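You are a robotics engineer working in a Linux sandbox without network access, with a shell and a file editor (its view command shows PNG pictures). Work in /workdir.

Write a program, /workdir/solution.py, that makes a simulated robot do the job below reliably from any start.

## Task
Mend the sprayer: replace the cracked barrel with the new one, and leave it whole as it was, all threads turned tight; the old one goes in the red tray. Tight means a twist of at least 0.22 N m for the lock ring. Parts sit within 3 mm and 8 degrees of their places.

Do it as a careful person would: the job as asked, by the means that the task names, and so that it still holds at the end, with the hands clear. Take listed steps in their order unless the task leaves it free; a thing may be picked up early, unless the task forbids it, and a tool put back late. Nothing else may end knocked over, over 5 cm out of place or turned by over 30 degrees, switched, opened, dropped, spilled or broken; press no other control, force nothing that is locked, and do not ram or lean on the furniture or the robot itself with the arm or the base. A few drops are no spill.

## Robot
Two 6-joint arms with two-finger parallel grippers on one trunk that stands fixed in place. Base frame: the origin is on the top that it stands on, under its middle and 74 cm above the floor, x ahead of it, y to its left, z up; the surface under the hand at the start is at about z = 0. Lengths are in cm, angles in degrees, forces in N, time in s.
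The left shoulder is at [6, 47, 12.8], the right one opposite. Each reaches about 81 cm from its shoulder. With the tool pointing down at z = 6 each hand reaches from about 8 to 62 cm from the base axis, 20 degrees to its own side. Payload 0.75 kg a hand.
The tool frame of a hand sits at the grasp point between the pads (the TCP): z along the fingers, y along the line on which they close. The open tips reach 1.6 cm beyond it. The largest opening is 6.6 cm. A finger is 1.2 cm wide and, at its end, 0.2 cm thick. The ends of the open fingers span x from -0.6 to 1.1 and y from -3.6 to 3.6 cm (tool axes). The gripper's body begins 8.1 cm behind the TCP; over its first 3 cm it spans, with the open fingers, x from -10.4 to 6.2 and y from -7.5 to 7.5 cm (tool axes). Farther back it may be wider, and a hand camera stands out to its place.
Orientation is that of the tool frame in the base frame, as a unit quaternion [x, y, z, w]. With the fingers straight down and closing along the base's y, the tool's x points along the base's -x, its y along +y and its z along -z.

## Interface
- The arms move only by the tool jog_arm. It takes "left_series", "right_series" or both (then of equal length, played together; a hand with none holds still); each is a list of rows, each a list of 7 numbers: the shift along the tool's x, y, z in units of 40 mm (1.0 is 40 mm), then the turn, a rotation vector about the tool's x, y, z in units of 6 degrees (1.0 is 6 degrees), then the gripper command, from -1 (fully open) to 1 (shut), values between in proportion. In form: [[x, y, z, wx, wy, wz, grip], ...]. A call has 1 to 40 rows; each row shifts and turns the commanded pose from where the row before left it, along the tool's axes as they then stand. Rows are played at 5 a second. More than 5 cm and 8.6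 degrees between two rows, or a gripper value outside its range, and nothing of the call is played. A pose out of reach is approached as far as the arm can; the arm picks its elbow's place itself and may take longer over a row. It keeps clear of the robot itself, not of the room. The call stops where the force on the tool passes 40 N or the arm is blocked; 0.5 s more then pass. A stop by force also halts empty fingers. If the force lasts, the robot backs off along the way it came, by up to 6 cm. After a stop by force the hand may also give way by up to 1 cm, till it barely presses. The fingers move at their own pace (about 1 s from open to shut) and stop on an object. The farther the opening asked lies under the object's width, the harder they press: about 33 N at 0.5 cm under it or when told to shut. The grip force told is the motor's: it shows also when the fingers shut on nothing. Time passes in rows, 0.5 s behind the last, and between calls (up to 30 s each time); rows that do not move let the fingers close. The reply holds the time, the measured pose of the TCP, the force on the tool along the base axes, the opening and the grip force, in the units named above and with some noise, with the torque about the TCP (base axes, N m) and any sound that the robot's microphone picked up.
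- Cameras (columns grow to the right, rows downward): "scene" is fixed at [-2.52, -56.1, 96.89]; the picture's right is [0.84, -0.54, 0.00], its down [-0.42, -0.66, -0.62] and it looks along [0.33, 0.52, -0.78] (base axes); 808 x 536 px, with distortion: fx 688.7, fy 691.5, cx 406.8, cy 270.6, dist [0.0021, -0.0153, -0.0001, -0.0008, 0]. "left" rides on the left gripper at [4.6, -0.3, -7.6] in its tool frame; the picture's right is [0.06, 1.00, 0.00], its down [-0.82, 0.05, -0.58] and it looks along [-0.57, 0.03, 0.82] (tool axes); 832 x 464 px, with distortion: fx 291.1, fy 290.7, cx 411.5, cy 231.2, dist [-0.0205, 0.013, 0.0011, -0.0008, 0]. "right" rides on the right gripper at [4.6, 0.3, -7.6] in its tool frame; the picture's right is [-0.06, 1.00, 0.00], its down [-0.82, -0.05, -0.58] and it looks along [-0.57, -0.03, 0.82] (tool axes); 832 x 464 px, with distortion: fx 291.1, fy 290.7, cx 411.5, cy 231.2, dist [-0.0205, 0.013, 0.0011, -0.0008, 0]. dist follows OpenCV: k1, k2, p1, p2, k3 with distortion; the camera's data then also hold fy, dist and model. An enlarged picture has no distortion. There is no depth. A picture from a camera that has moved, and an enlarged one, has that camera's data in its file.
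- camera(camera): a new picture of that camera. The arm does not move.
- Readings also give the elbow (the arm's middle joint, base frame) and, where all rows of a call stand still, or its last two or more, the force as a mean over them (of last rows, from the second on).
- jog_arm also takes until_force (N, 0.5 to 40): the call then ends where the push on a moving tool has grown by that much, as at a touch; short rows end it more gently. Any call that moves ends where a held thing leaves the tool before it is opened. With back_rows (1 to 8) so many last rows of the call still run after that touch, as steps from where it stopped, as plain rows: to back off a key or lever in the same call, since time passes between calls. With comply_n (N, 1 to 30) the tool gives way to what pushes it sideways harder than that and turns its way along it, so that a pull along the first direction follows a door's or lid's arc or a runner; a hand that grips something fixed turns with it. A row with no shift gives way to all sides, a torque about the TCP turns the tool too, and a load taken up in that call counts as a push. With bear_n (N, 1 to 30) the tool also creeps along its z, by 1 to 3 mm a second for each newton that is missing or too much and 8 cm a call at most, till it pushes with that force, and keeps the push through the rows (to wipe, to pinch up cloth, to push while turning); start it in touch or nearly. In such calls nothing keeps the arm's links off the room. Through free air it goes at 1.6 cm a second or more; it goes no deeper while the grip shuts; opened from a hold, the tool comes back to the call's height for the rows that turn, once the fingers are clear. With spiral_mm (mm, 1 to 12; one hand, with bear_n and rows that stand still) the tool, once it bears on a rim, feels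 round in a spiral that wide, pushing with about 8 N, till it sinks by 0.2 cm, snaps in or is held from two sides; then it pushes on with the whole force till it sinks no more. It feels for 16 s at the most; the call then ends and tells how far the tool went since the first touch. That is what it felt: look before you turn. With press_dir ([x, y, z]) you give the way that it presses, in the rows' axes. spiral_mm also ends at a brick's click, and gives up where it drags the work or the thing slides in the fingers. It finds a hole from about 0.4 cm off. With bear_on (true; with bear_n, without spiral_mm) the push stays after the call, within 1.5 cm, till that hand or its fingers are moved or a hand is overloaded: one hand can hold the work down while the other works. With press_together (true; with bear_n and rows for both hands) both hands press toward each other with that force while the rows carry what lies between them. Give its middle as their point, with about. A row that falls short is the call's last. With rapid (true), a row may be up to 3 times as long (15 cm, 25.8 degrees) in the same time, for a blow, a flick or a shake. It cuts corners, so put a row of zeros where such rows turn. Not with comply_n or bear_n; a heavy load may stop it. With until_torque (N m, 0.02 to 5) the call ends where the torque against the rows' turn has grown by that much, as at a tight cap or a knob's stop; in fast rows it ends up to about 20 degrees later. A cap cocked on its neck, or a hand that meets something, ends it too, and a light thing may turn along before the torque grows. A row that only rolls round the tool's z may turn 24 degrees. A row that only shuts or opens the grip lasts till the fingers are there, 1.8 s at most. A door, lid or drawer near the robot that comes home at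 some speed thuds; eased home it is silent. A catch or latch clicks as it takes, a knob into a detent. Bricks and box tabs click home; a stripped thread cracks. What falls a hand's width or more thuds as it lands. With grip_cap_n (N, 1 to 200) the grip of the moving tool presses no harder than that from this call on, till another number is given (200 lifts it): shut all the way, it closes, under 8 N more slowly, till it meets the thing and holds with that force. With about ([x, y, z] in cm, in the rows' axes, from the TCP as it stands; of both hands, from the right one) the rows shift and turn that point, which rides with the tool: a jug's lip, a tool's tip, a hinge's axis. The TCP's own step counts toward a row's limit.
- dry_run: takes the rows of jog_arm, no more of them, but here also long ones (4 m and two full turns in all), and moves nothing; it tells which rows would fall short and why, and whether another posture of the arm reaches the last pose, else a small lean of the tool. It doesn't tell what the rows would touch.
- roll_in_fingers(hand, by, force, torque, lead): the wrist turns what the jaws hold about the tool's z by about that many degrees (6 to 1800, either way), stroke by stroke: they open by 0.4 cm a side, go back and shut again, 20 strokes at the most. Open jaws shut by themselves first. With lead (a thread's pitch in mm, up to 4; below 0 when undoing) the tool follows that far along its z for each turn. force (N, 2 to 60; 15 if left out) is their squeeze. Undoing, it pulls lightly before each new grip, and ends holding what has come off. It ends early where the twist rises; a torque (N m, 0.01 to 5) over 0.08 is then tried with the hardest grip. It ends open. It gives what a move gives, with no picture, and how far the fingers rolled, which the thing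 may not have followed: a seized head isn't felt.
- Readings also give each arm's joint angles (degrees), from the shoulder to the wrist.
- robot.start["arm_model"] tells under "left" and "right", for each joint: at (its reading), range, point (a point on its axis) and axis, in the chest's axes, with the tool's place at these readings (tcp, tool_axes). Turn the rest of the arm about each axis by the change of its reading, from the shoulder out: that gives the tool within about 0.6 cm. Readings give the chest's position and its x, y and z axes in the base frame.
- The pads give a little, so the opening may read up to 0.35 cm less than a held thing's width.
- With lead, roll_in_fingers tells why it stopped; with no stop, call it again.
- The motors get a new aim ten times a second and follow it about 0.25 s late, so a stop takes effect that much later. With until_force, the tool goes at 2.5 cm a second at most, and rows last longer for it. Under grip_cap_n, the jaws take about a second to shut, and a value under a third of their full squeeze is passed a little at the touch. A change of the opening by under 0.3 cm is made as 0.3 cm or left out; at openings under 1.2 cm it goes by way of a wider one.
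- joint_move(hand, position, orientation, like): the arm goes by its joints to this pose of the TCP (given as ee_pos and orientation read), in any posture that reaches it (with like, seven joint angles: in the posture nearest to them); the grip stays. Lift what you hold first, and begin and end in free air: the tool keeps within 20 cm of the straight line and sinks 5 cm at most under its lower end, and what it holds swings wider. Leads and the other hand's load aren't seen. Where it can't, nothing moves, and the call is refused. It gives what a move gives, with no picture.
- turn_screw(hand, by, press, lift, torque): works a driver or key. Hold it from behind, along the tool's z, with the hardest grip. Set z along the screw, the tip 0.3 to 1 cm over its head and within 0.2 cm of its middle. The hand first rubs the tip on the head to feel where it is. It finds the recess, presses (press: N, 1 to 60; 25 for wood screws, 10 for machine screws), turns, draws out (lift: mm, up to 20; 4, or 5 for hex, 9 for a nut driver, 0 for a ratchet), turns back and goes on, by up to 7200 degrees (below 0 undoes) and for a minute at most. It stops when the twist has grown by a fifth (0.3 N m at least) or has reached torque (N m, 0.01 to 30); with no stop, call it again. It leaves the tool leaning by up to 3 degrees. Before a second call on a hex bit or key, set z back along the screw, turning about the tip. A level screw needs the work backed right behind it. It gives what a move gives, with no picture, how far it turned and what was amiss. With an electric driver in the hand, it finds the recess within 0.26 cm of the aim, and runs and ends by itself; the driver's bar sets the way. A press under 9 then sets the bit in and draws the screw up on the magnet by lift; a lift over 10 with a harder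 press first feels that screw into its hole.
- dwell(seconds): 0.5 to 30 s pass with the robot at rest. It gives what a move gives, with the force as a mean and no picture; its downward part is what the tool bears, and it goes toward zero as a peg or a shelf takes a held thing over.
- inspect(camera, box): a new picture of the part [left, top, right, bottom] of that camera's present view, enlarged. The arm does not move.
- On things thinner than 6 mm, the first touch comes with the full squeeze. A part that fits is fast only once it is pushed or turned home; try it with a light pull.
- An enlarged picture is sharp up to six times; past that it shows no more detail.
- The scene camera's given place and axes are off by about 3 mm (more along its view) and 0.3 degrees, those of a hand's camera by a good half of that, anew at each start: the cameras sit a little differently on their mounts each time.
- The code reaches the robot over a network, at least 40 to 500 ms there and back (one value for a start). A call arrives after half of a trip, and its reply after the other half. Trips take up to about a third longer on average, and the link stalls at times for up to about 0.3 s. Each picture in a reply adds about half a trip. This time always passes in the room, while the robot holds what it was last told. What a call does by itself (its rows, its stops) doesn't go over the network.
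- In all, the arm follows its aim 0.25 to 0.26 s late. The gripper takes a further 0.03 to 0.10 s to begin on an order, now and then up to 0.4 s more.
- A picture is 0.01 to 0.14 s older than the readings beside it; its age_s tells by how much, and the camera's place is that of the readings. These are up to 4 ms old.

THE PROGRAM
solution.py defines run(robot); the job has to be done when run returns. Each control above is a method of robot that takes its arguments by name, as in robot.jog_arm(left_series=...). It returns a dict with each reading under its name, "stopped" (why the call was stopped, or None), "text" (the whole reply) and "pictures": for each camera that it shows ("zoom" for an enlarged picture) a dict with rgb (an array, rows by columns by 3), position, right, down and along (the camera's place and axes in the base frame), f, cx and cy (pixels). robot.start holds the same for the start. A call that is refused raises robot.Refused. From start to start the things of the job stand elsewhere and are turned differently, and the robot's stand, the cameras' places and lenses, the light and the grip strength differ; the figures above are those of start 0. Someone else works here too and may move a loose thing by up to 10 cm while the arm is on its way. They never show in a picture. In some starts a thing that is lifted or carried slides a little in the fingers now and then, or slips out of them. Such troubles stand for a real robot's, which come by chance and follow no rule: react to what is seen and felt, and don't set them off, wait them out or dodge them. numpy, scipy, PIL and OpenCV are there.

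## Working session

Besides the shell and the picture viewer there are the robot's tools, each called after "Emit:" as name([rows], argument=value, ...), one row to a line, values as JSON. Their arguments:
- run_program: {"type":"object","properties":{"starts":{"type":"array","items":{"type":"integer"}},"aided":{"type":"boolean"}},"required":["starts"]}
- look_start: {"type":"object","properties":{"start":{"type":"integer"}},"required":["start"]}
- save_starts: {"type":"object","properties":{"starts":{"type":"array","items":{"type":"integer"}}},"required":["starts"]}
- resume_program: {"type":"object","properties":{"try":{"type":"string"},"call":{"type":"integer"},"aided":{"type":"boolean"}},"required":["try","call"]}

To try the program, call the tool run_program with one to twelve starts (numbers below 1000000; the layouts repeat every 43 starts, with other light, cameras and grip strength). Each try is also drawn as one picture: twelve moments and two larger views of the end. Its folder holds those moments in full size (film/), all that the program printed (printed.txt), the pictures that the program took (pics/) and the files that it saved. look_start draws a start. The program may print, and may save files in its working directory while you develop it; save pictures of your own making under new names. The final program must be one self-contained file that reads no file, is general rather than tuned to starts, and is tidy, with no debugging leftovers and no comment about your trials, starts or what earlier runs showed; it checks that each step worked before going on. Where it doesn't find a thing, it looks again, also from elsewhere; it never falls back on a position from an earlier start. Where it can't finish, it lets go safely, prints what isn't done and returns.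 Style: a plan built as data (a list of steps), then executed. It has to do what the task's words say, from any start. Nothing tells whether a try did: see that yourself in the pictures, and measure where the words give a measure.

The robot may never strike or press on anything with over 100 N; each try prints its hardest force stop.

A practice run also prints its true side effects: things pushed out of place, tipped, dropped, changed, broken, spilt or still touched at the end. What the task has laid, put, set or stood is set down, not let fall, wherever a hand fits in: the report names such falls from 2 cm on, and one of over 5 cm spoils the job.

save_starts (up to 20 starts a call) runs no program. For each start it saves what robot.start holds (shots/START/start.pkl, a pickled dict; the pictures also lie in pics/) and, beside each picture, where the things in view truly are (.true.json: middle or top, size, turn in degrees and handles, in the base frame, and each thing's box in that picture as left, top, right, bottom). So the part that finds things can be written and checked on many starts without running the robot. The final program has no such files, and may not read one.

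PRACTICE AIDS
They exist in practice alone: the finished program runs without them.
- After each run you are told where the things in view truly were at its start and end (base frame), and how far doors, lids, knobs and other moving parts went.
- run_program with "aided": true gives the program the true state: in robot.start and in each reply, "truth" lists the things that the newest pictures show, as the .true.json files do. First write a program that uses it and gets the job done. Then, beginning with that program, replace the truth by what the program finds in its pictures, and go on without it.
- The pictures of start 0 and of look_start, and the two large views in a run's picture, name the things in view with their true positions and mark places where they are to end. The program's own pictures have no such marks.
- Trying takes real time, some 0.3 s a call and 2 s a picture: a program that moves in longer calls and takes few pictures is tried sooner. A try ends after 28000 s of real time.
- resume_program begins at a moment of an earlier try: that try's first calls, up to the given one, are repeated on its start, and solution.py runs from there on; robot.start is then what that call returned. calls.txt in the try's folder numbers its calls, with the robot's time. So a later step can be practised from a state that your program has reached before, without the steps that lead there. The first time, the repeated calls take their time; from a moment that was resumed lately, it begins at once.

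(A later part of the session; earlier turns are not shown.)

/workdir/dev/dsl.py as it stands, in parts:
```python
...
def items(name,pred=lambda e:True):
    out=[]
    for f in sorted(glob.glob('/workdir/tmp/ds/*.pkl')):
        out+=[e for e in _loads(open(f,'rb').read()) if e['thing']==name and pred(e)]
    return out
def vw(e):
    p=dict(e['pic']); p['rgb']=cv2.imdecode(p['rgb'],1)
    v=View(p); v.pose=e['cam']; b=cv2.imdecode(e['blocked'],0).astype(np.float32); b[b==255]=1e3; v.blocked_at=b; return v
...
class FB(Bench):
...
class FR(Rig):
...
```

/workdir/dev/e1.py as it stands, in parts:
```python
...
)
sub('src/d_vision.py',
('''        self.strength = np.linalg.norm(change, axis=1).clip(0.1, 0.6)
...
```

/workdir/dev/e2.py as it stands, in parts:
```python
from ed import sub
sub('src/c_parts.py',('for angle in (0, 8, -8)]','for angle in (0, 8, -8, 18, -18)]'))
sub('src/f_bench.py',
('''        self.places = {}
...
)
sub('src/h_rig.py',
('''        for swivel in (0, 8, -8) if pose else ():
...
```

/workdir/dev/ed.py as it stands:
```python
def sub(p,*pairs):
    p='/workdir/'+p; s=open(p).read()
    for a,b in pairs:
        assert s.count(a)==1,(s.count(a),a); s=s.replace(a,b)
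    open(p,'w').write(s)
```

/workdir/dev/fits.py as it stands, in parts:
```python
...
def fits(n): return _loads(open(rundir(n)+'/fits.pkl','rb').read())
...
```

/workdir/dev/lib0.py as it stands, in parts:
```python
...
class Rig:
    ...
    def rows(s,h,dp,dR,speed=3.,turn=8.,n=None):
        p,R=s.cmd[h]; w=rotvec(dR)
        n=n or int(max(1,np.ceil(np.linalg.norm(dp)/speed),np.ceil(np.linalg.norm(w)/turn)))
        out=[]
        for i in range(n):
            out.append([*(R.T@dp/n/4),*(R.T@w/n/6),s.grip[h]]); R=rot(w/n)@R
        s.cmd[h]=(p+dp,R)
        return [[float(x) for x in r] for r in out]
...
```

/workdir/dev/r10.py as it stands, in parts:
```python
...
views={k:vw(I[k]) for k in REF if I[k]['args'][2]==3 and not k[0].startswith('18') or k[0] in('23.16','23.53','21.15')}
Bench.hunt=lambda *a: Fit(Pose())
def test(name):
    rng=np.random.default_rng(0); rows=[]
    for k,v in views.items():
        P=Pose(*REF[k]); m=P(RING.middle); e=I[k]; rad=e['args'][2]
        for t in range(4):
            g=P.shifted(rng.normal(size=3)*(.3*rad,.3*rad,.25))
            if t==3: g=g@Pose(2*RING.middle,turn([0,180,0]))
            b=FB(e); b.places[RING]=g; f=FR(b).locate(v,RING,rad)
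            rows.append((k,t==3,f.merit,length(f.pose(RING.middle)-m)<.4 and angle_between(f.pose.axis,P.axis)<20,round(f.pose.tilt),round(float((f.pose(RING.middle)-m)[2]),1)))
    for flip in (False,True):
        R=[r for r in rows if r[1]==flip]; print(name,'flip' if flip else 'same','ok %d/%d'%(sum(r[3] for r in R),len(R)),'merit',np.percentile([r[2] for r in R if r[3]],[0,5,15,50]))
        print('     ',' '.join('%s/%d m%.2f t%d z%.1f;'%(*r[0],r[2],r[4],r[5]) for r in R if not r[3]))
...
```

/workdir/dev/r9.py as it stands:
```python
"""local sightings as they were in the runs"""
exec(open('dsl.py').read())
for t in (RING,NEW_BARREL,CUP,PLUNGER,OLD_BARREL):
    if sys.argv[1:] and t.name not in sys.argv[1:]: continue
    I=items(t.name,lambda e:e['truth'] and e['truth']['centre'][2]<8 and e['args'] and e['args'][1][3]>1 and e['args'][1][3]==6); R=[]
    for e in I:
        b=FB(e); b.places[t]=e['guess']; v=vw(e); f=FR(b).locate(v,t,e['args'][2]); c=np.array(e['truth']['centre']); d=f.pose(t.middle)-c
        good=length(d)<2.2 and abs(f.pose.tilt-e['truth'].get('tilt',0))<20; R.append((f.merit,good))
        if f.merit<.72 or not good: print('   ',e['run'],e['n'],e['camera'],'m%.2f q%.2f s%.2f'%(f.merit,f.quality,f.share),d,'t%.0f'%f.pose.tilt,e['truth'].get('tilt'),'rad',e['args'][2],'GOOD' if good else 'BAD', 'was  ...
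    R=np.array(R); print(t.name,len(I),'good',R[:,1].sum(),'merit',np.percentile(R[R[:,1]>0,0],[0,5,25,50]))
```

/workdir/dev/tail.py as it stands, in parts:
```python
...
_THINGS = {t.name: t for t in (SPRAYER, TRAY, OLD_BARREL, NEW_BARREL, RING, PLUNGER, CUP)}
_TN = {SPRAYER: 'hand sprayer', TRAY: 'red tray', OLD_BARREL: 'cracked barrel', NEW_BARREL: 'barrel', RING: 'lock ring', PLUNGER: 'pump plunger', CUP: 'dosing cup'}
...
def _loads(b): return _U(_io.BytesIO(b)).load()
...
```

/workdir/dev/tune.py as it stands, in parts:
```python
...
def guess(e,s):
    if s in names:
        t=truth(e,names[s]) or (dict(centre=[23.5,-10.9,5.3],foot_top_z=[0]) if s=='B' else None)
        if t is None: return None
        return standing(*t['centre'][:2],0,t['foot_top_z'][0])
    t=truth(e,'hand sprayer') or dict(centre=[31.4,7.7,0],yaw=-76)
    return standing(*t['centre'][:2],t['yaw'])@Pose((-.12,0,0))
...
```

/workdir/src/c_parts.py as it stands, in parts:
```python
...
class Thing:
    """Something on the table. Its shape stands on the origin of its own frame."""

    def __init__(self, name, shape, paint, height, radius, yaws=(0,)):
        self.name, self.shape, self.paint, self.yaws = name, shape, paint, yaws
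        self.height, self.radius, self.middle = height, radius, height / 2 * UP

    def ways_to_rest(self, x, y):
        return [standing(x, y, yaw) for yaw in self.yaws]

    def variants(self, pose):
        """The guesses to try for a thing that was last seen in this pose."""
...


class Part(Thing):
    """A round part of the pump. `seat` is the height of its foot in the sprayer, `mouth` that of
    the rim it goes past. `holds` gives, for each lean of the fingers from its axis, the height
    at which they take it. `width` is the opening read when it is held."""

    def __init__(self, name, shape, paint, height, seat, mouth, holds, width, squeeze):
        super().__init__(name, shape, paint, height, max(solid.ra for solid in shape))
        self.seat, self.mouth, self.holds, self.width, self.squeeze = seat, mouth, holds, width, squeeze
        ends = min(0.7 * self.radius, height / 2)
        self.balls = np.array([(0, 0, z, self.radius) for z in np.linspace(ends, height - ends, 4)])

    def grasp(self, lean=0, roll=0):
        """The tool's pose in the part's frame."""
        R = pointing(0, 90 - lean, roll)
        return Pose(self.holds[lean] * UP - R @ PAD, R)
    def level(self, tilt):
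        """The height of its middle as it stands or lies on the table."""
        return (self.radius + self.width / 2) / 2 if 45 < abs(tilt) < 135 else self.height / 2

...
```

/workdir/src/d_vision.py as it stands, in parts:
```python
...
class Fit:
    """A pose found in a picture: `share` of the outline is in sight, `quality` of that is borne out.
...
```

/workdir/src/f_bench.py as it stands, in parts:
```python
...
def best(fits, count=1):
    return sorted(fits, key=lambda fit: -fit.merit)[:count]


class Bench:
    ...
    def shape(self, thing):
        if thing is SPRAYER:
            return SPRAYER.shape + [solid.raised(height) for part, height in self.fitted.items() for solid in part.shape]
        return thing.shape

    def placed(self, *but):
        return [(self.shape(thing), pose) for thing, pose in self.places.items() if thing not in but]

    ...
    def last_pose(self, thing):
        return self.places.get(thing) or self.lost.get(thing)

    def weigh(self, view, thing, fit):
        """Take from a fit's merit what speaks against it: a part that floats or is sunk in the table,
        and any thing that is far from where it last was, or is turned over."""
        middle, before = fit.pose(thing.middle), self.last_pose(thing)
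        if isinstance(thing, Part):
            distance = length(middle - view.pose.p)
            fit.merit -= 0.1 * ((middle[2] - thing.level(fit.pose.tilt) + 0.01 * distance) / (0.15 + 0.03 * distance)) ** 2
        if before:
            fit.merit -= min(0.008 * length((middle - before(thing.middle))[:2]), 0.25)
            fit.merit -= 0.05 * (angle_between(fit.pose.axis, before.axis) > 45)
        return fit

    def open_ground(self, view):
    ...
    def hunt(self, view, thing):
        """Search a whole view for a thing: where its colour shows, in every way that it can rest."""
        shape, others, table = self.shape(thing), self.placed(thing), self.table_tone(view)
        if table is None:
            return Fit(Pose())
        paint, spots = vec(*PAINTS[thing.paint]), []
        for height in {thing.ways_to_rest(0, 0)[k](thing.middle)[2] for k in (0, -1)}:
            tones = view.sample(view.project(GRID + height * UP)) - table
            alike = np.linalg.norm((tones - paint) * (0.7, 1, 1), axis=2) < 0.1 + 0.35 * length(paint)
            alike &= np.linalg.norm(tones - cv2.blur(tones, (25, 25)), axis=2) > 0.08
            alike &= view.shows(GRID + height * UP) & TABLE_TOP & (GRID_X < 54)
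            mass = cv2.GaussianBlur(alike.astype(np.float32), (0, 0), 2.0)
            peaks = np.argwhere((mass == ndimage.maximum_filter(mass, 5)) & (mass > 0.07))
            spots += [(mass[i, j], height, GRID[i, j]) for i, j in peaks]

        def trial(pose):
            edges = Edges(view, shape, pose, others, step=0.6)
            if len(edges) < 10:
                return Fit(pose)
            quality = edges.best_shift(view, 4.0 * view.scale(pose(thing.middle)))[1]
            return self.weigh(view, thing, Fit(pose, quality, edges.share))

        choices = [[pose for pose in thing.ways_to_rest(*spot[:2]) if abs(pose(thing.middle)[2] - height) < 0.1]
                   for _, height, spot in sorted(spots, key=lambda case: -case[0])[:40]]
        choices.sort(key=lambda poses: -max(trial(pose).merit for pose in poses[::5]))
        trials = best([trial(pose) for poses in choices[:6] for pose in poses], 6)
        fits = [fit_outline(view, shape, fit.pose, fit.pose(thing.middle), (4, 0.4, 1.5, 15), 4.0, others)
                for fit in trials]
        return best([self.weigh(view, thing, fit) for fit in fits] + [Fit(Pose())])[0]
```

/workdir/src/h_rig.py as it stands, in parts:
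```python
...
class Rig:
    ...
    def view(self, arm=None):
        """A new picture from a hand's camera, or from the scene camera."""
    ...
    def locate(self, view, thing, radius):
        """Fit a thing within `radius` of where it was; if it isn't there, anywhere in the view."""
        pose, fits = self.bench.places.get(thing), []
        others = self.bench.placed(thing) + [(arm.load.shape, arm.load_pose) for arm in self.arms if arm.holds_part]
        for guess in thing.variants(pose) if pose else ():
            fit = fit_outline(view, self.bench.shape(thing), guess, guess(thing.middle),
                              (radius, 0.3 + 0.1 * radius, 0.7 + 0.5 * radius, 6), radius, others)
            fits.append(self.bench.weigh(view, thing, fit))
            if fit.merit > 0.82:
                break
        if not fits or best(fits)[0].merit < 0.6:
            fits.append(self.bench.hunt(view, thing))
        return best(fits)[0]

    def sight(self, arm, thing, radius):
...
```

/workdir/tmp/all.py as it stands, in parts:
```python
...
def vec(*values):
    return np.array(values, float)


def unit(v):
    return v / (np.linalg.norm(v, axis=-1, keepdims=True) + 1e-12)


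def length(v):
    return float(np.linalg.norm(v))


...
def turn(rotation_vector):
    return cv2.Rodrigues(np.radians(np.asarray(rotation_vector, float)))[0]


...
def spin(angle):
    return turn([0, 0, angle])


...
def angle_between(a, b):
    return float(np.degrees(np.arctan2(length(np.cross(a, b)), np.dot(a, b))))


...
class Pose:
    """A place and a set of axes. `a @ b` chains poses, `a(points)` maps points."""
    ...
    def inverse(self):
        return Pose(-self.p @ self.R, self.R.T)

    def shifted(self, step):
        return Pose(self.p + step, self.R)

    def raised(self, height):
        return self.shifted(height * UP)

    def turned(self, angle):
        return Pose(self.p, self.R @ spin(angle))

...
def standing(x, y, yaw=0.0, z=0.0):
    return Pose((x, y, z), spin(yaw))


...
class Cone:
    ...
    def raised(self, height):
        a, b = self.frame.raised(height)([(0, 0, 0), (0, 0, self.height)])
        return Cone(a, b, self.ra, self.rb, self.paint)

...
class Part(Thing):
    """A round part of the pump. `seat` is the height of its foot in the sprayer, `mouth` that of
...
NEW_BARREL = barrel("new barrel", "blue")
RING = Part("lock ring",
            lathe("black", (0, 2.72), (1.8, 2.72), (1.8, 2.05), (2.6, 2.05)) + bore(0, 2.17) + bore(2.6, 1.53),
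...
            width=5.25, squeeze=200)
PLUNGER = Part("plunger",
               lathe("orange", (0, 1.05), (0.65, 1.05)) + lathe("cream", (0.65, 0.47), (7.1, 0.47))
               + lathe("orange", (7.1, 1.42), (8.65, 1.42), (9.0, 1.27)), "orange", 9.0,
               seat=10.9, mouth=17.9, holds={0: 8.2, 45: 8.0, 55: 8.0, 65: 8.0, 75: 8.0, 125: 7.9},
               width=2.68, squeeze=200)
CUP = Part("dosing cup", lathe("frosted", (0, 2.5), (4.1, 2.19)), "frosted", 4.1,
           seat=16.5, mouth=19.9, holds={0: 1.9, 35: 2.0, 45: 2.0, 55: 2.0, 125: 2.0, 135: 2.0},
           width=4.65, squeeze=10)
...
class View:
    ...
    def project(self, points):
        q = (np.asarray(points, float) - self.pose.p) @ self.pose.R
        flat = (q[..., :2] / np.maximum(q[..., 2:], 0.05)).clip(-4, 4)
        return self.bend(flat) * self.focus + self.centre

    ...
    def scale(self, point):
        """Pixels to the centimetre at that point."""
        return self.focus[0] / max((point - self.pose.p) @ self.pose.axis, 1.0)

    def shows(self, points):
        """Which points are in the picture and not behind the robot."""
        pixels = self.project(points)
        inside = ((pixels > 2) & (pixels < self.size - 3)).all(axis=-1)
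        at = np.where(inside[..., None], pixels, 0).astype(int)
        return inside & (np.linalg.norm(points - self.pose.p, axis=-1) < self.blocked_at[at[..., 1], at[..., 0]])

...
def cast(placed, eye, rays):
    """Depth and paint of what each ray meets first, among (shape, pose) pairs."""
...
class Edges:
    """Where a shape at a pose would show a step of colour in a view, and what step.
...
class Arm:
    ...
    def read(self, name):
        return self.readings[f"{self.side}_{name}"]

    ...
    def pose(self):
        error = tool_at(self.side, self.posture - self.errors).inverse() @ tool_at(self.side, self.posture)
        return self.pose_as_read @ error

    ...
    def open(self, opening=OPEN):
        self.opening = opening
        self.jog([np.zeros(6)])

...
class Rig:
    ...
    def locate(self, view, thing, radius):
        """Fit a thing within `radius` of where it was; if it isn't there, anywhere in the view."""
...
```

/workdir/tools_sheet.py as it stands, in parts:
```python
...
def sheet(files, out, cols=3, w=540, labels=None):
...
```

View /workdir/tmp/a.png

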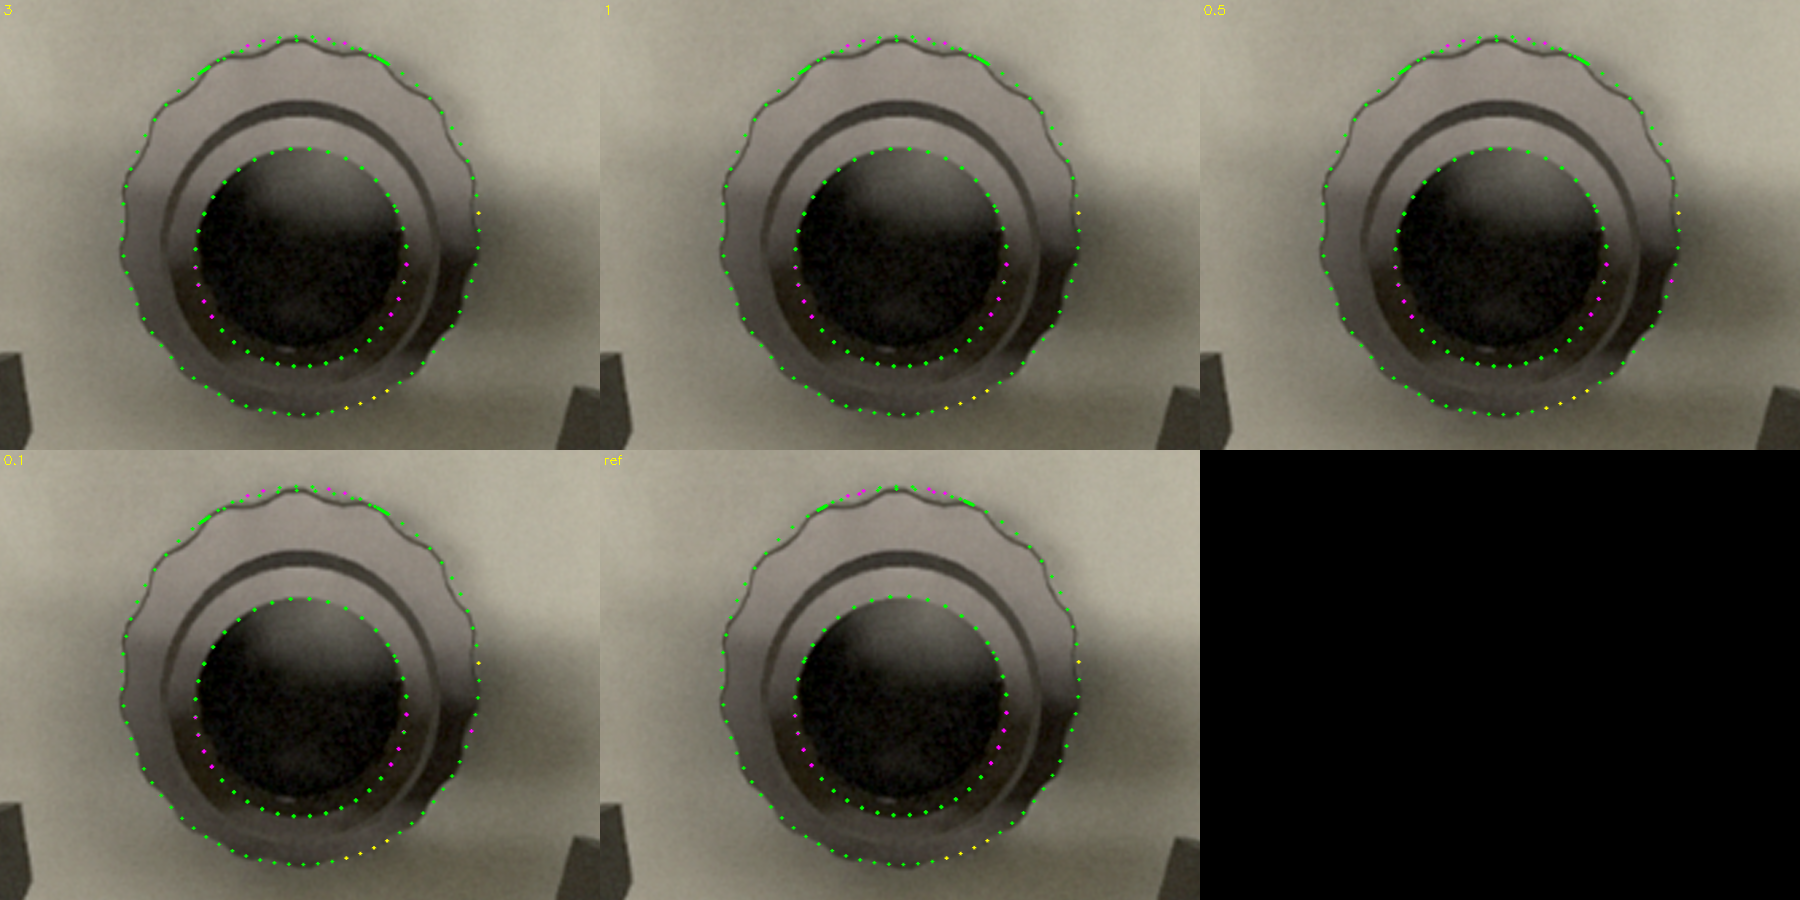

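```bash
cd /workdir/dev; cat > r13.py <<'E'
import sys; sys.argv.append('x')
exec(open('r10.py').read().replace('range(4)','range(12)').replace('t==3','t>=10'))
views={k:v for k,v in views.items() if k[0] in('23.16','23.53') or k==('21.15',184) or k[0]=='23.50'}
test('now')
old=Part.variants
def variants(s,pose):
    L=old(s,pose); return L+[L[1].shifted(spin(a)@(.5,0,0)) for a in (0,90,180,270)]
Part.variants=variants; test('restarts'); Part.variants=old
fo=_fo
def fit_outline(view,shape,guess,pivot,freedom,radius,others=()):
    a=fo(view,shape,guess,pivot,(freedom[0],.03,.3,freedom[3]),radius,others)
    return fo(view,shape,a.pose,a.pose(guess.inverse()(pivot)),freedom,.15,others)
test('stiff first')
Part.variants=variants; test('both')
E
time python3 r13.py
```

```text
now same ok 164/180 merit [0.65 0.83 0.85 0.91]
      23.16/131 m0.58 t179 z-0.8; 23.16/131 m0.57 t179 z-0.9; 23.16/190 m0.67 t1 z-0.3; 23.16/190 m0.67 t0 z-0.3; 23.16/190 m0.69 t1 z-0.2; 23.16/196 m0.56 t176 z-1.0; 23.16/196 m0.56 t1 z-0.4; 23.16/199 m0.66 t1 z-0.5; 23.16/199 m0.67 t0 z-0.5; 23.16/199 m0.67 t0 z-0.0; 23.16/205 m0.43 t2 z-1.1; 23.16/205 m0.52 t1 z-0.4; 23.16/205 m0.60 t1 z-0.4; 23.16/205 m0.58 t176 z-0.9; 23.16/216 m0.50 t0 z-0.1; 23.53/208 m0.64 t177 z-0.9;
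now flip ok 27/36 merit [0.72 0.79 0.8  0.85]
      23.16/131 m0.70 t179 z-0.8; 23.16/190 m0.61 t0 z-0.3; 23.16/196 m0.48 t3 z-0.6; 23.16/196 m0.60 t176 z-1.0; 23.16/199 m0.61 t1 z-0.5; 23.53/206 m0.85 t176 z-0.9; 23.53/206 m0.83 t177 z-1.0; 23.53/211 m0.50 t180 z0.1; 23.53/211 m0.51 t180 z0.1;
restarts same ok 176/180 merit [0.73 0.84 0.85 0.9 ]
      23.16/196 m0.56 t1 z-0.4; 23.16/205 m0.46 t2 z-1.0; 23.16/205 m0.56 t1 z-0.3; 23.16/205 m0.60 t1 z-0.4;
restarts flip ok 27/36 merit [0.72 0.79 0.8  0.85]
      23.16/131 m0.70 t179 z-0.8; 23.16/190 m0.69 t180 z-0.4; 23.16/196 m0.61 t176 z-1.0; 23.16/196 m0.60 t176 z-1.0; 23.16/199 m0.64 t180 z-0.5; 23.53/206 m0.85 t176 z-0.9; 23.53/206 m0.83 t177 z-1.0; 23.53/211 m0.50 t180 z0.1; 23.53/211 m0.51 t180 z0.1;
stiff first same ok 160/180 merit [0.66 0.84 0.85 0.91]
      23.16/131 m0.58 t179 z-0.9; 23.16/131 m0.60 t179 z-0.9; 23.16/131 m0.57 t179 z-0.9; 23.16/187 m0.55 t177 z-0.9; 23.16/187 m0.55 t177 z-0.9; 23.16/187 m0.56 t177 z-0.9; 23.16/190 m0.67 t1 z-0.3; 23.16/190 m0.67 t1 z-0.3; 23.16/190 m0.68 t0 z-0.3; 23.16/196 m0.55 t176 z-1.0; 23.16/196 m0.56 t176 z-1.0; 23.16/196 m0.56 t176 z-1.0; 23.16/199 m0.66 t0 z-0.5; 23.16/199 m0.65 t0 z-0.5; 23.16/199 m0.65 t0 z-0.5; 23.16/205 m0.60 t176 z-0.9; 23.16/205 m0.59 t176 z-0.9; 23.16/205 m0.59 t176 z-0.9; 23.16/216 m0.50 t0 z-0.1; 23.53/206 m0.92 t2 z-0.4;
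stiff first flip ok 27/36 merit [0.49 0.79 0.81 0.86]
      23.16/131 m0.69 t179 z-0.8; 23.16/187 m0.60 t177 z-0.9; 23.16/190 m0.64 t179 z-0.5; 23.16/196 m0.48 t3 z-0.6; 23.16/196 m0.60 t176 z-0.9; 23.16/199 m0.65 t179 z-0.5; 23.16/205 m0.64 t176 z-0.9; 23.53/206 m0.85 t176 z-1.0; 23.53/211 m0.50 t180 z0.1;
both same ok 176/180 merit [0.82 0.84 0.85 0.91]
      23.16/187 m0.55 t177 z-0.9; 23.16/187 m0.55 t177 z-0.9; 23.16/196 m0.56 t176 z-1.0; 23.53/206 m0.92 t2 z-0.4;
both flip ok 26/36 merit [0.79 0.8  0.83 0.86]
      23.16/131 m0.69 t179 z-0.8; 23.16/187 m0.60 t177 z-0.9; 23.16/190 m0.64 t179 z-0.5; 23.16/196 m0.61 t176 z-1.0; 23.16/196 m0.60 t176 z-0.9; 23.16/199 m0.65 t179 z-0.5; 23.16/205 m0.64 t176 z-0.9; 23.53/206 m0.85 t176 z-1.0; 23.53/211 m0.50 t180 z0.1; 23.53/211 m0.51 t180 z0.1;
real	1m5.477s
user	1m5.169s
sys	0m0.480s
```

```bash
cd /workdir/dev; cat > e3.py <<'E'
from ed import sub
sub('src/c_parts.py',
('''    def variants(self, pose):
        """The guesses to try for a thing that was last seen in this pose."""
        return [pose.turned(angle) for angle in (0, 8, -8, 18, -18)]
''','''    def guesses(self, pose):
        """The poses to start from for a thing that was last seen in this one."""
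        return [pose.turned(angle) for angle in (0, 8, -8, 18, -18)]

    def second_guesses(self, pose, eye):
        return []
'''),
('''    def variants(self, pose):
        grounded = pose.raised(self.level(pose.tilt) - pose(self.middle)[2])
        return [pose, grounded, grounded @ Pose(2 * self.middle, turn([0, 180, 0]))]
''','''    def guesses(self, pose):
        return [pose]

    def second_guesses(self, pose, eye):
        """Poses on the table that look much like this one from `eye`, either way round: gloss can mislead a fit."""
        ray = pose(self.middle) - eye
        grounded = pose.shifted(ray * (self.level(pose.tilt) - pose(self.middle)[2]) / min(ray[2], -1))
        ways = grounded, grounded @ Pose(2 * self.middle, turn([0, 180, 0]))
        return [way.shifted(spin(60 * k) @ (0.5 * (k > 0), 0, 0)) for k in range(7) for way in ways]
'''))
sub('src/h_rig.py',
('''        pose, fits = self.bench.places.get(thing), []
        others = self.bench.placed(thing) + [(arm.load.shape, arm.load_pose) for arm in self.arms if arm.holds_part]
        for guess in thing.variants(pose) if pose else ():
            fit = fit_outline(view, self.bench.shape(thing), guess, guess(thing.middle),
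                              (radius, 0.3 + 0.1 * radius, 0.7 + 0.5 * radius, 6), radius, others)
            fits.append(self.bench.weigh(view, thing, fit))
            if fit.merit > 0.82:
                break
        if not fits or best(fits)[0].merit < 0.6:
            fits.append(self.bench.hunt(view, thing))
        return best(fits)[0]
''','''        def improve(fit, guesses, reach):
            for guess in guesses:
                if fit.merit < thing.convincing:
                    new = fit_outline(view, self.bench.shape(thing), guess, guess(thing.middle), freedom, reach, others)
                    fit = best([fit, self.bench.weigh(view, thing, new)])[0]
            return fit

        others = self.bench.placed(thing) + [(arm.load.shape, arm.load_pose) for arm in self.arms if arm.holds_part]
        fit, freedom = NO_FIT, (radius, 0.3 + 0.1 * radius, 0.7 + 0.5 * radius, 6)
        if thing in self.bench.places:
            fit = improve(fit, thing.guesses(self.bench.places[thing]), radius)
            fit = improve(fit, thing.second_guesses(fit.pose, view.pose.p), 0.1)
        if fit.merit < 0.65:
            found = self.bench.hunt(view, thing)
            fit = best([fit, improve(found, thing.second_guesses(found.pose, view.pose.p), 0.1)])[0]
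        return fit
'''))
sub('src/c_parts.py',
('''    """Something on the table. Its shape stands on the origin of its own frame."""
''','''    """Something on the table. Its shape stands on the origin of its own frame."""

    convincing = 0.8  # the merit of a fit that needs no second try
'''),
('''`width` is the opening read when it is held."""
''','''`width` is the opening read when it is held."""

    convincing = 0.86
'''))
sub('src/d_vision.py',('''def fit_outline(''','''NO_FIT = Fit(Pose())
NO_FIT.merit = -np.inf


def fit_outline('''))
sub('src/f_bench.py',('''            return Fit(Pose())
''','''            return NO_FIT
'''),('''+ [Fit(Pose())])[0]''','''+ [NO_FIT])[0]'''))
E
python3 e3.py; cat > r13.py <<'E'
import sys; sys.argv.append('x')
exec(open('r10.py').read().replace('range(4)','range(12)').replace('t==3','t>=10'))
views={k:v for k,v in views.items() if k[0] in('23.16','23.53') or k==('21.15',184) or k[0]=='23.50'}
test('now')
E
time python3 r13.py; python3 r10.py
```

```text
now same ok 176/180 merit [0.72 0.83 0.86 0.9 ]
      23.16/131 m0.54 t1 z-0.3; 23.16/187 m0.54 t2 z-0.4; 23.16/190 m0.67 t0 z-0.3; 23.16/190 m0.69 t1 z-0.2;
now flip ok 34/36 merit [0.76 0.78 0.81 0.86]
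      23.16/196 m0.49 t179 z-0.1; 23.53/206 m0.86 t176 z-0.9;
now same ok 123/126 merit [0.76 0.86 0.88 0.92]
      23.16/187 m0.55 t1 z-0.2; 23.16/190 m0.67 t1 z-0.3; 23.16/190 m0.67 t0 z-0.3;
now flip ok 40/42 merit [0.79 0.81 0.85 0.87]
      21.4/295 m0.84 t176 z-0.8; 23.49/180 m0.84 t178 z-0.7;
real	0m35.283s
user	0m34.057s
sys	0m0.932s
```

```bash
cd /workdir; diff -u tmp/src_023/c_parts.py src/c_parts.py | grep '^[+-]'; sed -n '/def locate/,/def overlook/p' src/h_rig.py; grep -n "NO_FIT" src/*.py
```

```text
--- tmp/src_023/c_parts.py	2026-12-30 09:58:50.099109031 +0000
+++ src/c_parts.py	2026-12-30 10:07:15.202538342 +0000
-    "dark blue": (-0.68, -0.3, 0.45),
-    "dark brown": (-0.72, 0.2, -0.22),
+    "hollow": (0.0, 0.0, 0.0),  # a bore may show any tone
+    convincing = 0.8  # the merit of a fit that needs no second try
+
+    def guesses(self, pose):
+        """The poses to start from for a thing that was last seen in this one."""
+        return [pose.turned(angle) for angle in (0, 8, -8, 18, -18)]
+
+    def second_guesses(self, pose, eye):
+        return []
+
+    convincing = 0.86
+
+    def level(self, tilt):
+        """The height of its middle as it stands or lies on the table."""
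+        return (self.radius + self.width / 2) / 2 if 45 < abs(tilt) < 135 else self.height / 2
+
-        level = (self.radius + self.width / 2) / 2 if abs(tilt) == 90 else self.height / 2
-        return Pose(vec(x, y, level) - R @ self.middle, R)
+        return Pose(vec(x, y, self.level(tilt)) - R @ self.middle, R)
+    def guesses(self, pose):
+        return [pose]
+
+    def second_guesses(self, pose, eye):
+        """Poses on the table that look much like this one from `eye`, either way round: gloss can mislead a fit."""
+        ray = pose(self.middle) - eye
+        grounded = pose.shifted(ray * (self.level(pose.tilt) - pose(self.middle)[2]) / min(ray[2], -1))
+        ways = grounded, grounded @ Pose(2 * self.middle, turn([0, 180, 0]))
+        return [way.shifted(spin(60 * k) @ (0.5 * (k > 0), 0, 0)) for k in range(7) for way in ways]
+
+
+def bore(height, radius):
+    return lathe("hollow", (height - 0.02, radius), (height + 0.02, radius))
+
-             + lathe("dark " + paint, (10.6, 1.1), (10.62, 1.1)))
+             + bore(10.6, 1.1))
-RING = Part("lock ring", lathe("black", (0, 2.72), (1.8, 2.72), (1.8, 2.05), (2.6, 2.05)), "black", 2.6,
-            seat=14.6, mouth=17.9, holds={0: 1.25, 35: 1.2, 55: 1.2, 125: 1.0, 145: 1.0},
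+RING = Part("lock ring",
+            lathe("black", (0, 2.72), (1.8, 2.72), (1.8, 2.05), (2.6, 2.05)) + bore(0, 2.17) + bore(2.6, 1.53),
+            "black", 2.6, seat=14.6, mouth=17.9, holds={0: 1.25, 35: 1.2, 55: 1.2, 125: 1.0, 145: 1.0},
    def locate(self, view, thing, radius):
        """Fit a thing within `radius` of where it was; if it isn't there, anywhere in the view."""
        def improve(fit, guesses, reach):
            for guess in guesses:
                if fit.merit < thing.convincing:
                    new = fit_outline(view, self.bench.shape(thing), guess, guess(thing.middle), freedom, reach, others)
                    fit = best([fit, self.bench.weigh(view, thing, new)])[0]
            return fit

        others = self.bench.placed(thing) + [(arm.load.shape, arm.load_pose) for arm in self.arms if arm.holds_part]
        fit, freedom = NO_FIT, (radius, 0.3 + 0.1 * radius, 0.7 + 0.5 * radius, 6)
        if thing in self.bench.places:
            fit = improve(fit, thing.guesses(self.bench.places[thing]), radius)
            fit = improve(fit, thing.second_guesses(fit.pose, view.pose.p), 0.1)
        if fit.merit < 0.65:
            found = self.bench.hunt(view, thing)
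            fit = best([fit, improve(found, thing.second_guesses(found.pose, view.pose.p), 0.1)])[0]
        return fit

    def sight(self, arm, thing, radius):
        """Look at a thing with a hand's camera and note its place. The sprayer, while it stands free,
        also shows the arm how it is off. Returns the view, or None if the thing isn't seen."""
        view, before = self.view(arm), self.bench.places.get(thing)
        fit = self.locate(view, thing, radius)
        if not fit:
            return None
        if thing is not SPRAYER:
            self.bench.note(thing, as_it_rests(thing, fit.pose))
        elif self.right.load is SPRAYER and self.right.grips(HANDLE_WIDTH):
            self.bench.note(thing, fit.pose)
        else:
            stayed = before and not arm.errors.any() and before.is_near(fit.pose, 4.5, 12)
            true, level = (before, 1.0) if stayed else (fit.pose, 20.0)
            middle = Pose(thing.middle)
            change = arm.learn(fit.pose @ middle, standing(*true(thing.middle)[:2], true.yaw) @ middle,
                               (level, level, 0.25, 0.7, 0.7, 1.2 * level))
            view.pose = change @ view.pose
            self.bench.note(thing, as_it_rests(thing, change @ fit.pose))
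        return view

    def overlook(self, *things):
src/d_vision.py:165:NO_FIT = Fit(Pose())
src/d_vision.py:166:NO_FIT.merit = -np.inf
src/f_bench.py:122:            return NO_FIT
src/f_bench.py:146:        return best([self.weigh(view, thing, fit) for fit in fits] + [NO_FIT])[0]
src/h_rig.py:148:        fit, freedom = NO_FIT, (radius, 0.3 + 0.1 * radius, 0.7 + 0.5 * radius, 6)
```

```bash
cd /workdir/dev; cat > e4.py <<'E'
from ed import sub
sub('src/d_vision.py',('''NO_FIT = Fit(Pose())
NO_FIT.merit = -np.inf
''','''NO_FIT = Fit(Pose())
'''))
sub('src/c_parts.py',('''        return [way.shifted(spin(60 * k) @ (0.5 * (k > 0), 0, 0)) for k in range(7) for way in ways]''',
'''        return [way.shifted(spin(137 * k) @ (0.3 * np.sqrt(k), 0, 0)) for k in range(12) for way in ways]'''))
sub('src/f_bench.py',('''        middle, before = fit.pose(thing.middle), self.last_pose(thing)
        if isinstance(thing, Part):
            distance = length(middle - view.pose.p)
            fit.merit -= 0.1 * ((middle[2] - thing.level(fit.pose.tilt) + 0.01 * distance) / (0.15 + 0.03 * distance)) ** 2
        if before:
            fit.merit -= min(0.008 * length((middle - before(thing.middle))[:2]), 0.25)
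            fit.merit -= 0.05 * (angle_between(fit.pose.axis, before.axis) > 45)
        return fit
''','''        middle, before, doubt = fit.pose(thing.middle), self.last_pose(thing), 0.0
        if isinstance(thing, Part):
            distance = length(middle - view.pose.p)
            doubt += ((middle[2] - thing.level(fit.pose.tilt) + 0.005 * distance) / (0.3 + 0.09 * distance)) ** 2
        if before:
            doubt += min(0.009 * length((middle - before(thing.middle))[:2]), 0.3)
            doubt += 0.05 * (angle_between(fit.pose.axis, before.axis) > 45)
        fit.merit *= np.exp(-doubt)
        return fit
'''))
sub('src/h_rig.py',('''        others = self.bench.placed(thing) + [(arm.load.shape, arm.load_pose) for arm in self.arms if arm.holds_part]
        fit, freedom = NO_FIT, (radius, 0.3 + 0.1 * radius, 0.7 + 0.5 * radius, 6)
        if thing in self.bench.places:
            fit = improve(fit, thing.guesses(self.bench.places[thing]), radius)
            fit = improve(fit, thing.second_guesses(fit.pose, view.pose.p), 0.1)
        if fit.merit < 0.65:
            found = self.bench.hunt(view, thing)
            fit = best([fit, improve(found, thing.second_guesses(found.pose, view.pose.p), 0.1)])[0]
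        return fit
''','''        def polish(fit):
            return improve(fit, thing.second_guesses(fit.pose, view.pose.p), 0.1) if fit.quality > 0.4 else fit

        others = self.bench.placed(thing) + [(arm.load.shape, arm.load_pose) for arm in self.arms if arm.holds_part]
        pose, freedom = self.bench.places.get(thing), (radius, 0.3 + 0.1 * radius, 0.7 + 0.5 * radius, 6)
        near = polish(improve(NO_FIT, thing.guesses(pose), radius)) if pose else NO_FIT
        return near if near.merit > 0.65 else best([near, polish(self.bench.hunt(view, thing))])[0]
'''))
E
python3 e4.py; sed -i 's/^Bench.hunt=lambda \*a: Fit(Pose())/Bench.hunt=lambda *a: NO_FIT/' r10.py; time python3 r13.py; python3 r10.py; python3 r9.py
```

```text
now same ok 179/180 merit [0.52 0.83 0.86 0.9 ]
      23.16/216 m0.50 t1 z-0.1;
now flip ok 35/36 merit [0.54 0.79 0.82 0.86]
      23.16/196 m0.51 t3 z-0.7;
now same ok 126/126 merit [0.77 0.86 0.88 0.92]
      
now flip ok 42/42 merit [0.54 0.81 0.85 0.88]
      
    21.5 172 left m0.92 q0.93 s1.00 [ 2.03 -3.79  0.  ] t1 0 rad 3.0 BAD was q0.90
    23.16 209 left m0.56 q0.86 s0.45 [ 0.31 -0.66 -0.59] t179 0 rad 3.0 BAD was q0.03
    23.53 183 right m0.57 q1.00 s0.28 [ 14.8  -23.32   1.37] t87 0 rad 3.0 BAD was q0.35
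    23.53 223 left m0.50 q0.76 s0.30 [-0.17  0.4   1.29] t90 180 rad 1.5 BAD was q0.10
lock ring 118 good 114.0 merit [0.79 0.86 0.9  0.92]
new barrel 206 good 206.0 merit [0.74 0.79 0.88 0.93]
dosing cup 83 good 83.0 merit [0.94 0.97 0.99 0.99]
plunger 80 good 80.0 merit [0.9  0.92 0.94 0.97]
cracked barrel 89 good 89.0 merit [0.74 0.82 0.9  0.94]
real	0m33.487s
user	0m32.551s
sys	0m0.784s
```

```bash
cd /workdir/dev; cat > r14.py <<'E'
"""hunts: part in view (last known up to 10 cm off) or not"""
exec(open('dsl.py').read())
rng=np.random.default_rng(int(sys.argv[1])); part=int(sys.argv[1]); rows=[]
files=sorted(glob.glob('/workdir/tmp/ds/2*.pkl'))+sorted(glob.glob('/workdir/tmp/ds_s/2*.pkl'))
for fn in files[part::2]:
    for e in _loads(open(fn,'rb').read()):
        if not e['args'] or e['args'][1][3]!=6 or e['fit'].quality<.7: continue
        far=e['camera']=='scene' or e['args'][2]>=3
        if rng.random()>(.5 if far else .08): continue
        v=vw(e)
        for t in (RING,CUP,PLUNGER,NEW_BARREL):
            b=FB(e); T=e['all'].get(_TN[t]); known=b.places.pop(t,None)
            if T and T['centre'][2]>8: continue
            if t is not RING and rng.random()>.35: continue
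            if known is None and T is None and t is not RING: continue
            c=np.array(T['centre']) if T else known(t.middle) if known else vec(25,25,1)
            seen=bool(v.shows(c[None])[0]) and np.isinf(cast(b.placed(),v.pose.p,unit(c-v.pose.p)[None])[0][0]) and (T or known) is not None
            b.lost[t]=standing(*(c+spin(rng.random()*360)@(10*rng.random()**.5,0,0))[:2])
            t0=time.time(); f=FR(b).locate(v,t,3.); d=f.pose(t.middle)-c
            good=length(d[:2])<3 and (T or known) is not None; tilt=T.get('tilt',0) if T else 0
            rows.append(dict(run=e['run'],n=e['n'],cam=e['camera'],t=t.name,seen=seen,good=good,way=abs(f.pose.tilt-tilt)<25,m=f.merit,q=f.quality,s=f.share,d=length(d[:2]),rng=length(c-v.pose.p),frng=length(f.pose(t.middle)-v.pose.p),tilt=f.pose.tilt,dt=time.time()-t0,at=f.pose(t.middle),file=fn,pose=(f.pose.p,f.pose.R)))
pickle.dump(rows,open('../tmp/hunt%d.pkl'%part,'wb'))
E
cat > r15.py <<'E'
import pickle,numpy as np
np.set_printoptions(precision=2,suppress=True)
R=pickle.load(open('../tmp/hunt0.pkl','rb'))+pickle.load(open('../tmp/hunt1.pkl','rb'))
for t in ('lock ring','dosing cup','plunger','new barrel'):
  for sc in (True,False):
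    S=[r for r in R if r['t']==t and (r['cam']=='scene')==sc]
    if not S: continue
    G=[r for r in S if r['good'] and r['s']>.3]; F=[r for r in S if not r['good'] and r['s']>.3]
    print(t,'scene' if sc else 'hand','n',len(S),'in view',sum(r['seen'] for r in S),'found',sum(r['seen'] for r in G),'wrong way',sum(not r['way'] for r in G),'merit',np.percentile([r['m'] for r in G] or [0],[0,10,25,50]),'false',np.sort([r['m'] for r in F])[::-1][:10],'n>.5',sum(r['m']>.5 for r in F),'dt %.1f'%np.mean([r['dt'] for r in S]))
    print('   missed',' '.join('%s/%d r%.0f m%.2f;'%(r['run'],r['n'],r['rng'],r['m']) for r in S if r['seen'] and not r['good'])[:600])
    print('   false',' '.join('%s/%d d%.0f q%.2f s%.2f t%.0f r%.0f;'%(r['run'],r['n'],r['d'],r['q'],r['s'],r['tilt'],r['frng']) for r in sorted(F,key=lambda r:-r['m'])[:8]))
E
export OMP_NUM_THREADS=1; time (python3 r14.py 0 & python3 r14.py 1; wait); python3 r15.py
```

```text
lock ring hand n 69 in view 24 found 23 wrong way 0 merit [0.82 0.83 0.86 0.91] false [0.86 0.81 0.68 0.68 0.66 0.61 0.57 0.57 0.56 0.54] n>.5 16 dt 0.9
   missed 21.5/172 r17 m0.86;
   false 21.5/172 d4 q0.93 s1.00 t1 r16; 21.3/144 d25 q0.98 s0.64 t75 r27; 23.51/157 d71 q0.97 s0.65 t86 r64; 23.14/163 d70 q0.97 s0.65 t87 r57; 21.9/139 d30 q0.94 s0.69 t73 r31; 23.49/157 d35 q0.86 s0.56 t100 r45; 23.51/159 d75 q0.81 s0.68 t90 r51; 21.11/151 d70 q0.83 s0.58 t170 r56;
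dosing cup hand n 36 in view 12 found 5 wrong way 1 merit [0.81 0.86 0.92 0.92] false [0.67 0.64 0.61 0.6  0.6  0.6  0.58 0.58 0.56 0.55] n>.5 14 dt 0.7
   missed 21.3/148 r30 m0.61; 21.3/231 r17 m0.43; 23.15/157 r32 m0.60; 23.19/176 r18 m0.49; 21.15/147 r28 m0.55; 21.2/152 r27 m0.16; 21.4/216 r42 m0.27;
   false 23.14/161 d86 q0.91 s1.00 t1 r75; 21.11/141 d64 q0.91 s1.00 t90 r51; 21.3/148 d75 q0.83 s1.00 t2 r79; 23.15/157 d29 q0.76 s1.00 t89 r46; 23.51/135 d100 q0.87 s0.75 t91 r61; 21.13/158 d44 q0.85 s0.89 t91 r46; 21.13/201 d57 q0.78 s1.00 t1 r52; 21.1/155 d8 q0.89 s0.39 t86 r25;
plunger hand n 38 in view 16 found 15 wrong way 0 merit [0.84 0.87 0.88 0.88] false [0.43 0.43 0.4  0.34 0.34 0.33 0.3  0.26 0.25 0.17] n>.5 0 dt 0.5
   missed 21.0/126 r17 m0.43;
   false 23.50/86 d13 q0.63 s0.42 t89 r41; 21.0/126 d4 q0.47 s0.63 t91 r22; 23.19/225 d29 q0.62 s0.48 t1 r33; 21.4/216 d20 q0.43 s0.95 t89 r38; 23.14/144 d48 q0.48 s0.74 t90 r48; 23.14/195 d48 q0.47 s0.65 t90 r51; 21.4/306 d20 q0.36 s0.95 t89 r33; 23.17/200 d63 q0.37 s1.00 t90 r45;
new barrel hand n 56 in view 36 found 31 wrong way 0 merit [0.71 0.73 0.86 0.89] false [0.92] n>.5 1 dt 0.3
   missed 21.13/50 r16 m0.00; 21.0/34 r31 m0.00; 21.17/55 r52 m0.00; 21.4/7 r44 m0.92; 21.9/34 r44 m0.00;
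   false 21.4/7 d3 q1.00 s1.00 t2 r46;
real	1m9.471s
user	2m9.972s
sys	0m0.447s
```

```bash
cd /workdir/dev; cat > r16.py <<'E'
exec(open('dsl.py').read())
R=pickle.load(open('../tmp/hunt0.pkl','rb'))+pickle.load(open('../tmp/hunt1.pkl','rb'))
F=sorted([r for r in R if not r['good'] and r['s']>.3 and r['frng']<46 and r['q']*min(1,.4+r['s'])>.66],key=lambda r:-r['m'])[:12]
M=[r for r in R if r['seen'] and not r['good'] and r['t']=='dosing cup'][:8]
ims=[];L=[]
for r in F+M:
    e=[e for e in _loads(open(r['file'],'rb').read()) if e['n']==r['n']][0]; t=_THINGS[r['t']]; v=vw(e)
    miss=any(r is m for m in M) and len(ims)>=len(F)
    P=standing(*e['all'][_TN[t]]['centre'][:2]) if miss and _TN[t] in e['all'] else Pose(*r['pose'])
    im=v.rgb[:,:,::-1].copy(); E_=Edges(v,t.shape,P); c=v.project(P(t.middle)); k=400/(16*v.scale(P(t.middle)))
    A=np.array([[k,0,200-k*c[0]],[0,k,150-k*c[1]]]); im=cv2.warpAffine(im,A,(400,300),flags=cv2.INTER_CUBIC)
    for u in E_.pixels@A[:,:2].T+A[:,2]: cv2.circle(im,(int(u[0]),int(u[1])),1,(0,255,0),-1)
    ims.append(im); L.append('%s %s/%d %s q%.2f s%.2f r%.0f'%('MISS' if miss else 'FALSE',r['run'],r['n'],r['t'][-4:],r['q'],r['s'],r['frng']))
sheet(ims,'/workdir/tmp/a.png',5,400,L)
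E
python3 r16.py
```

```text
(no output)
```

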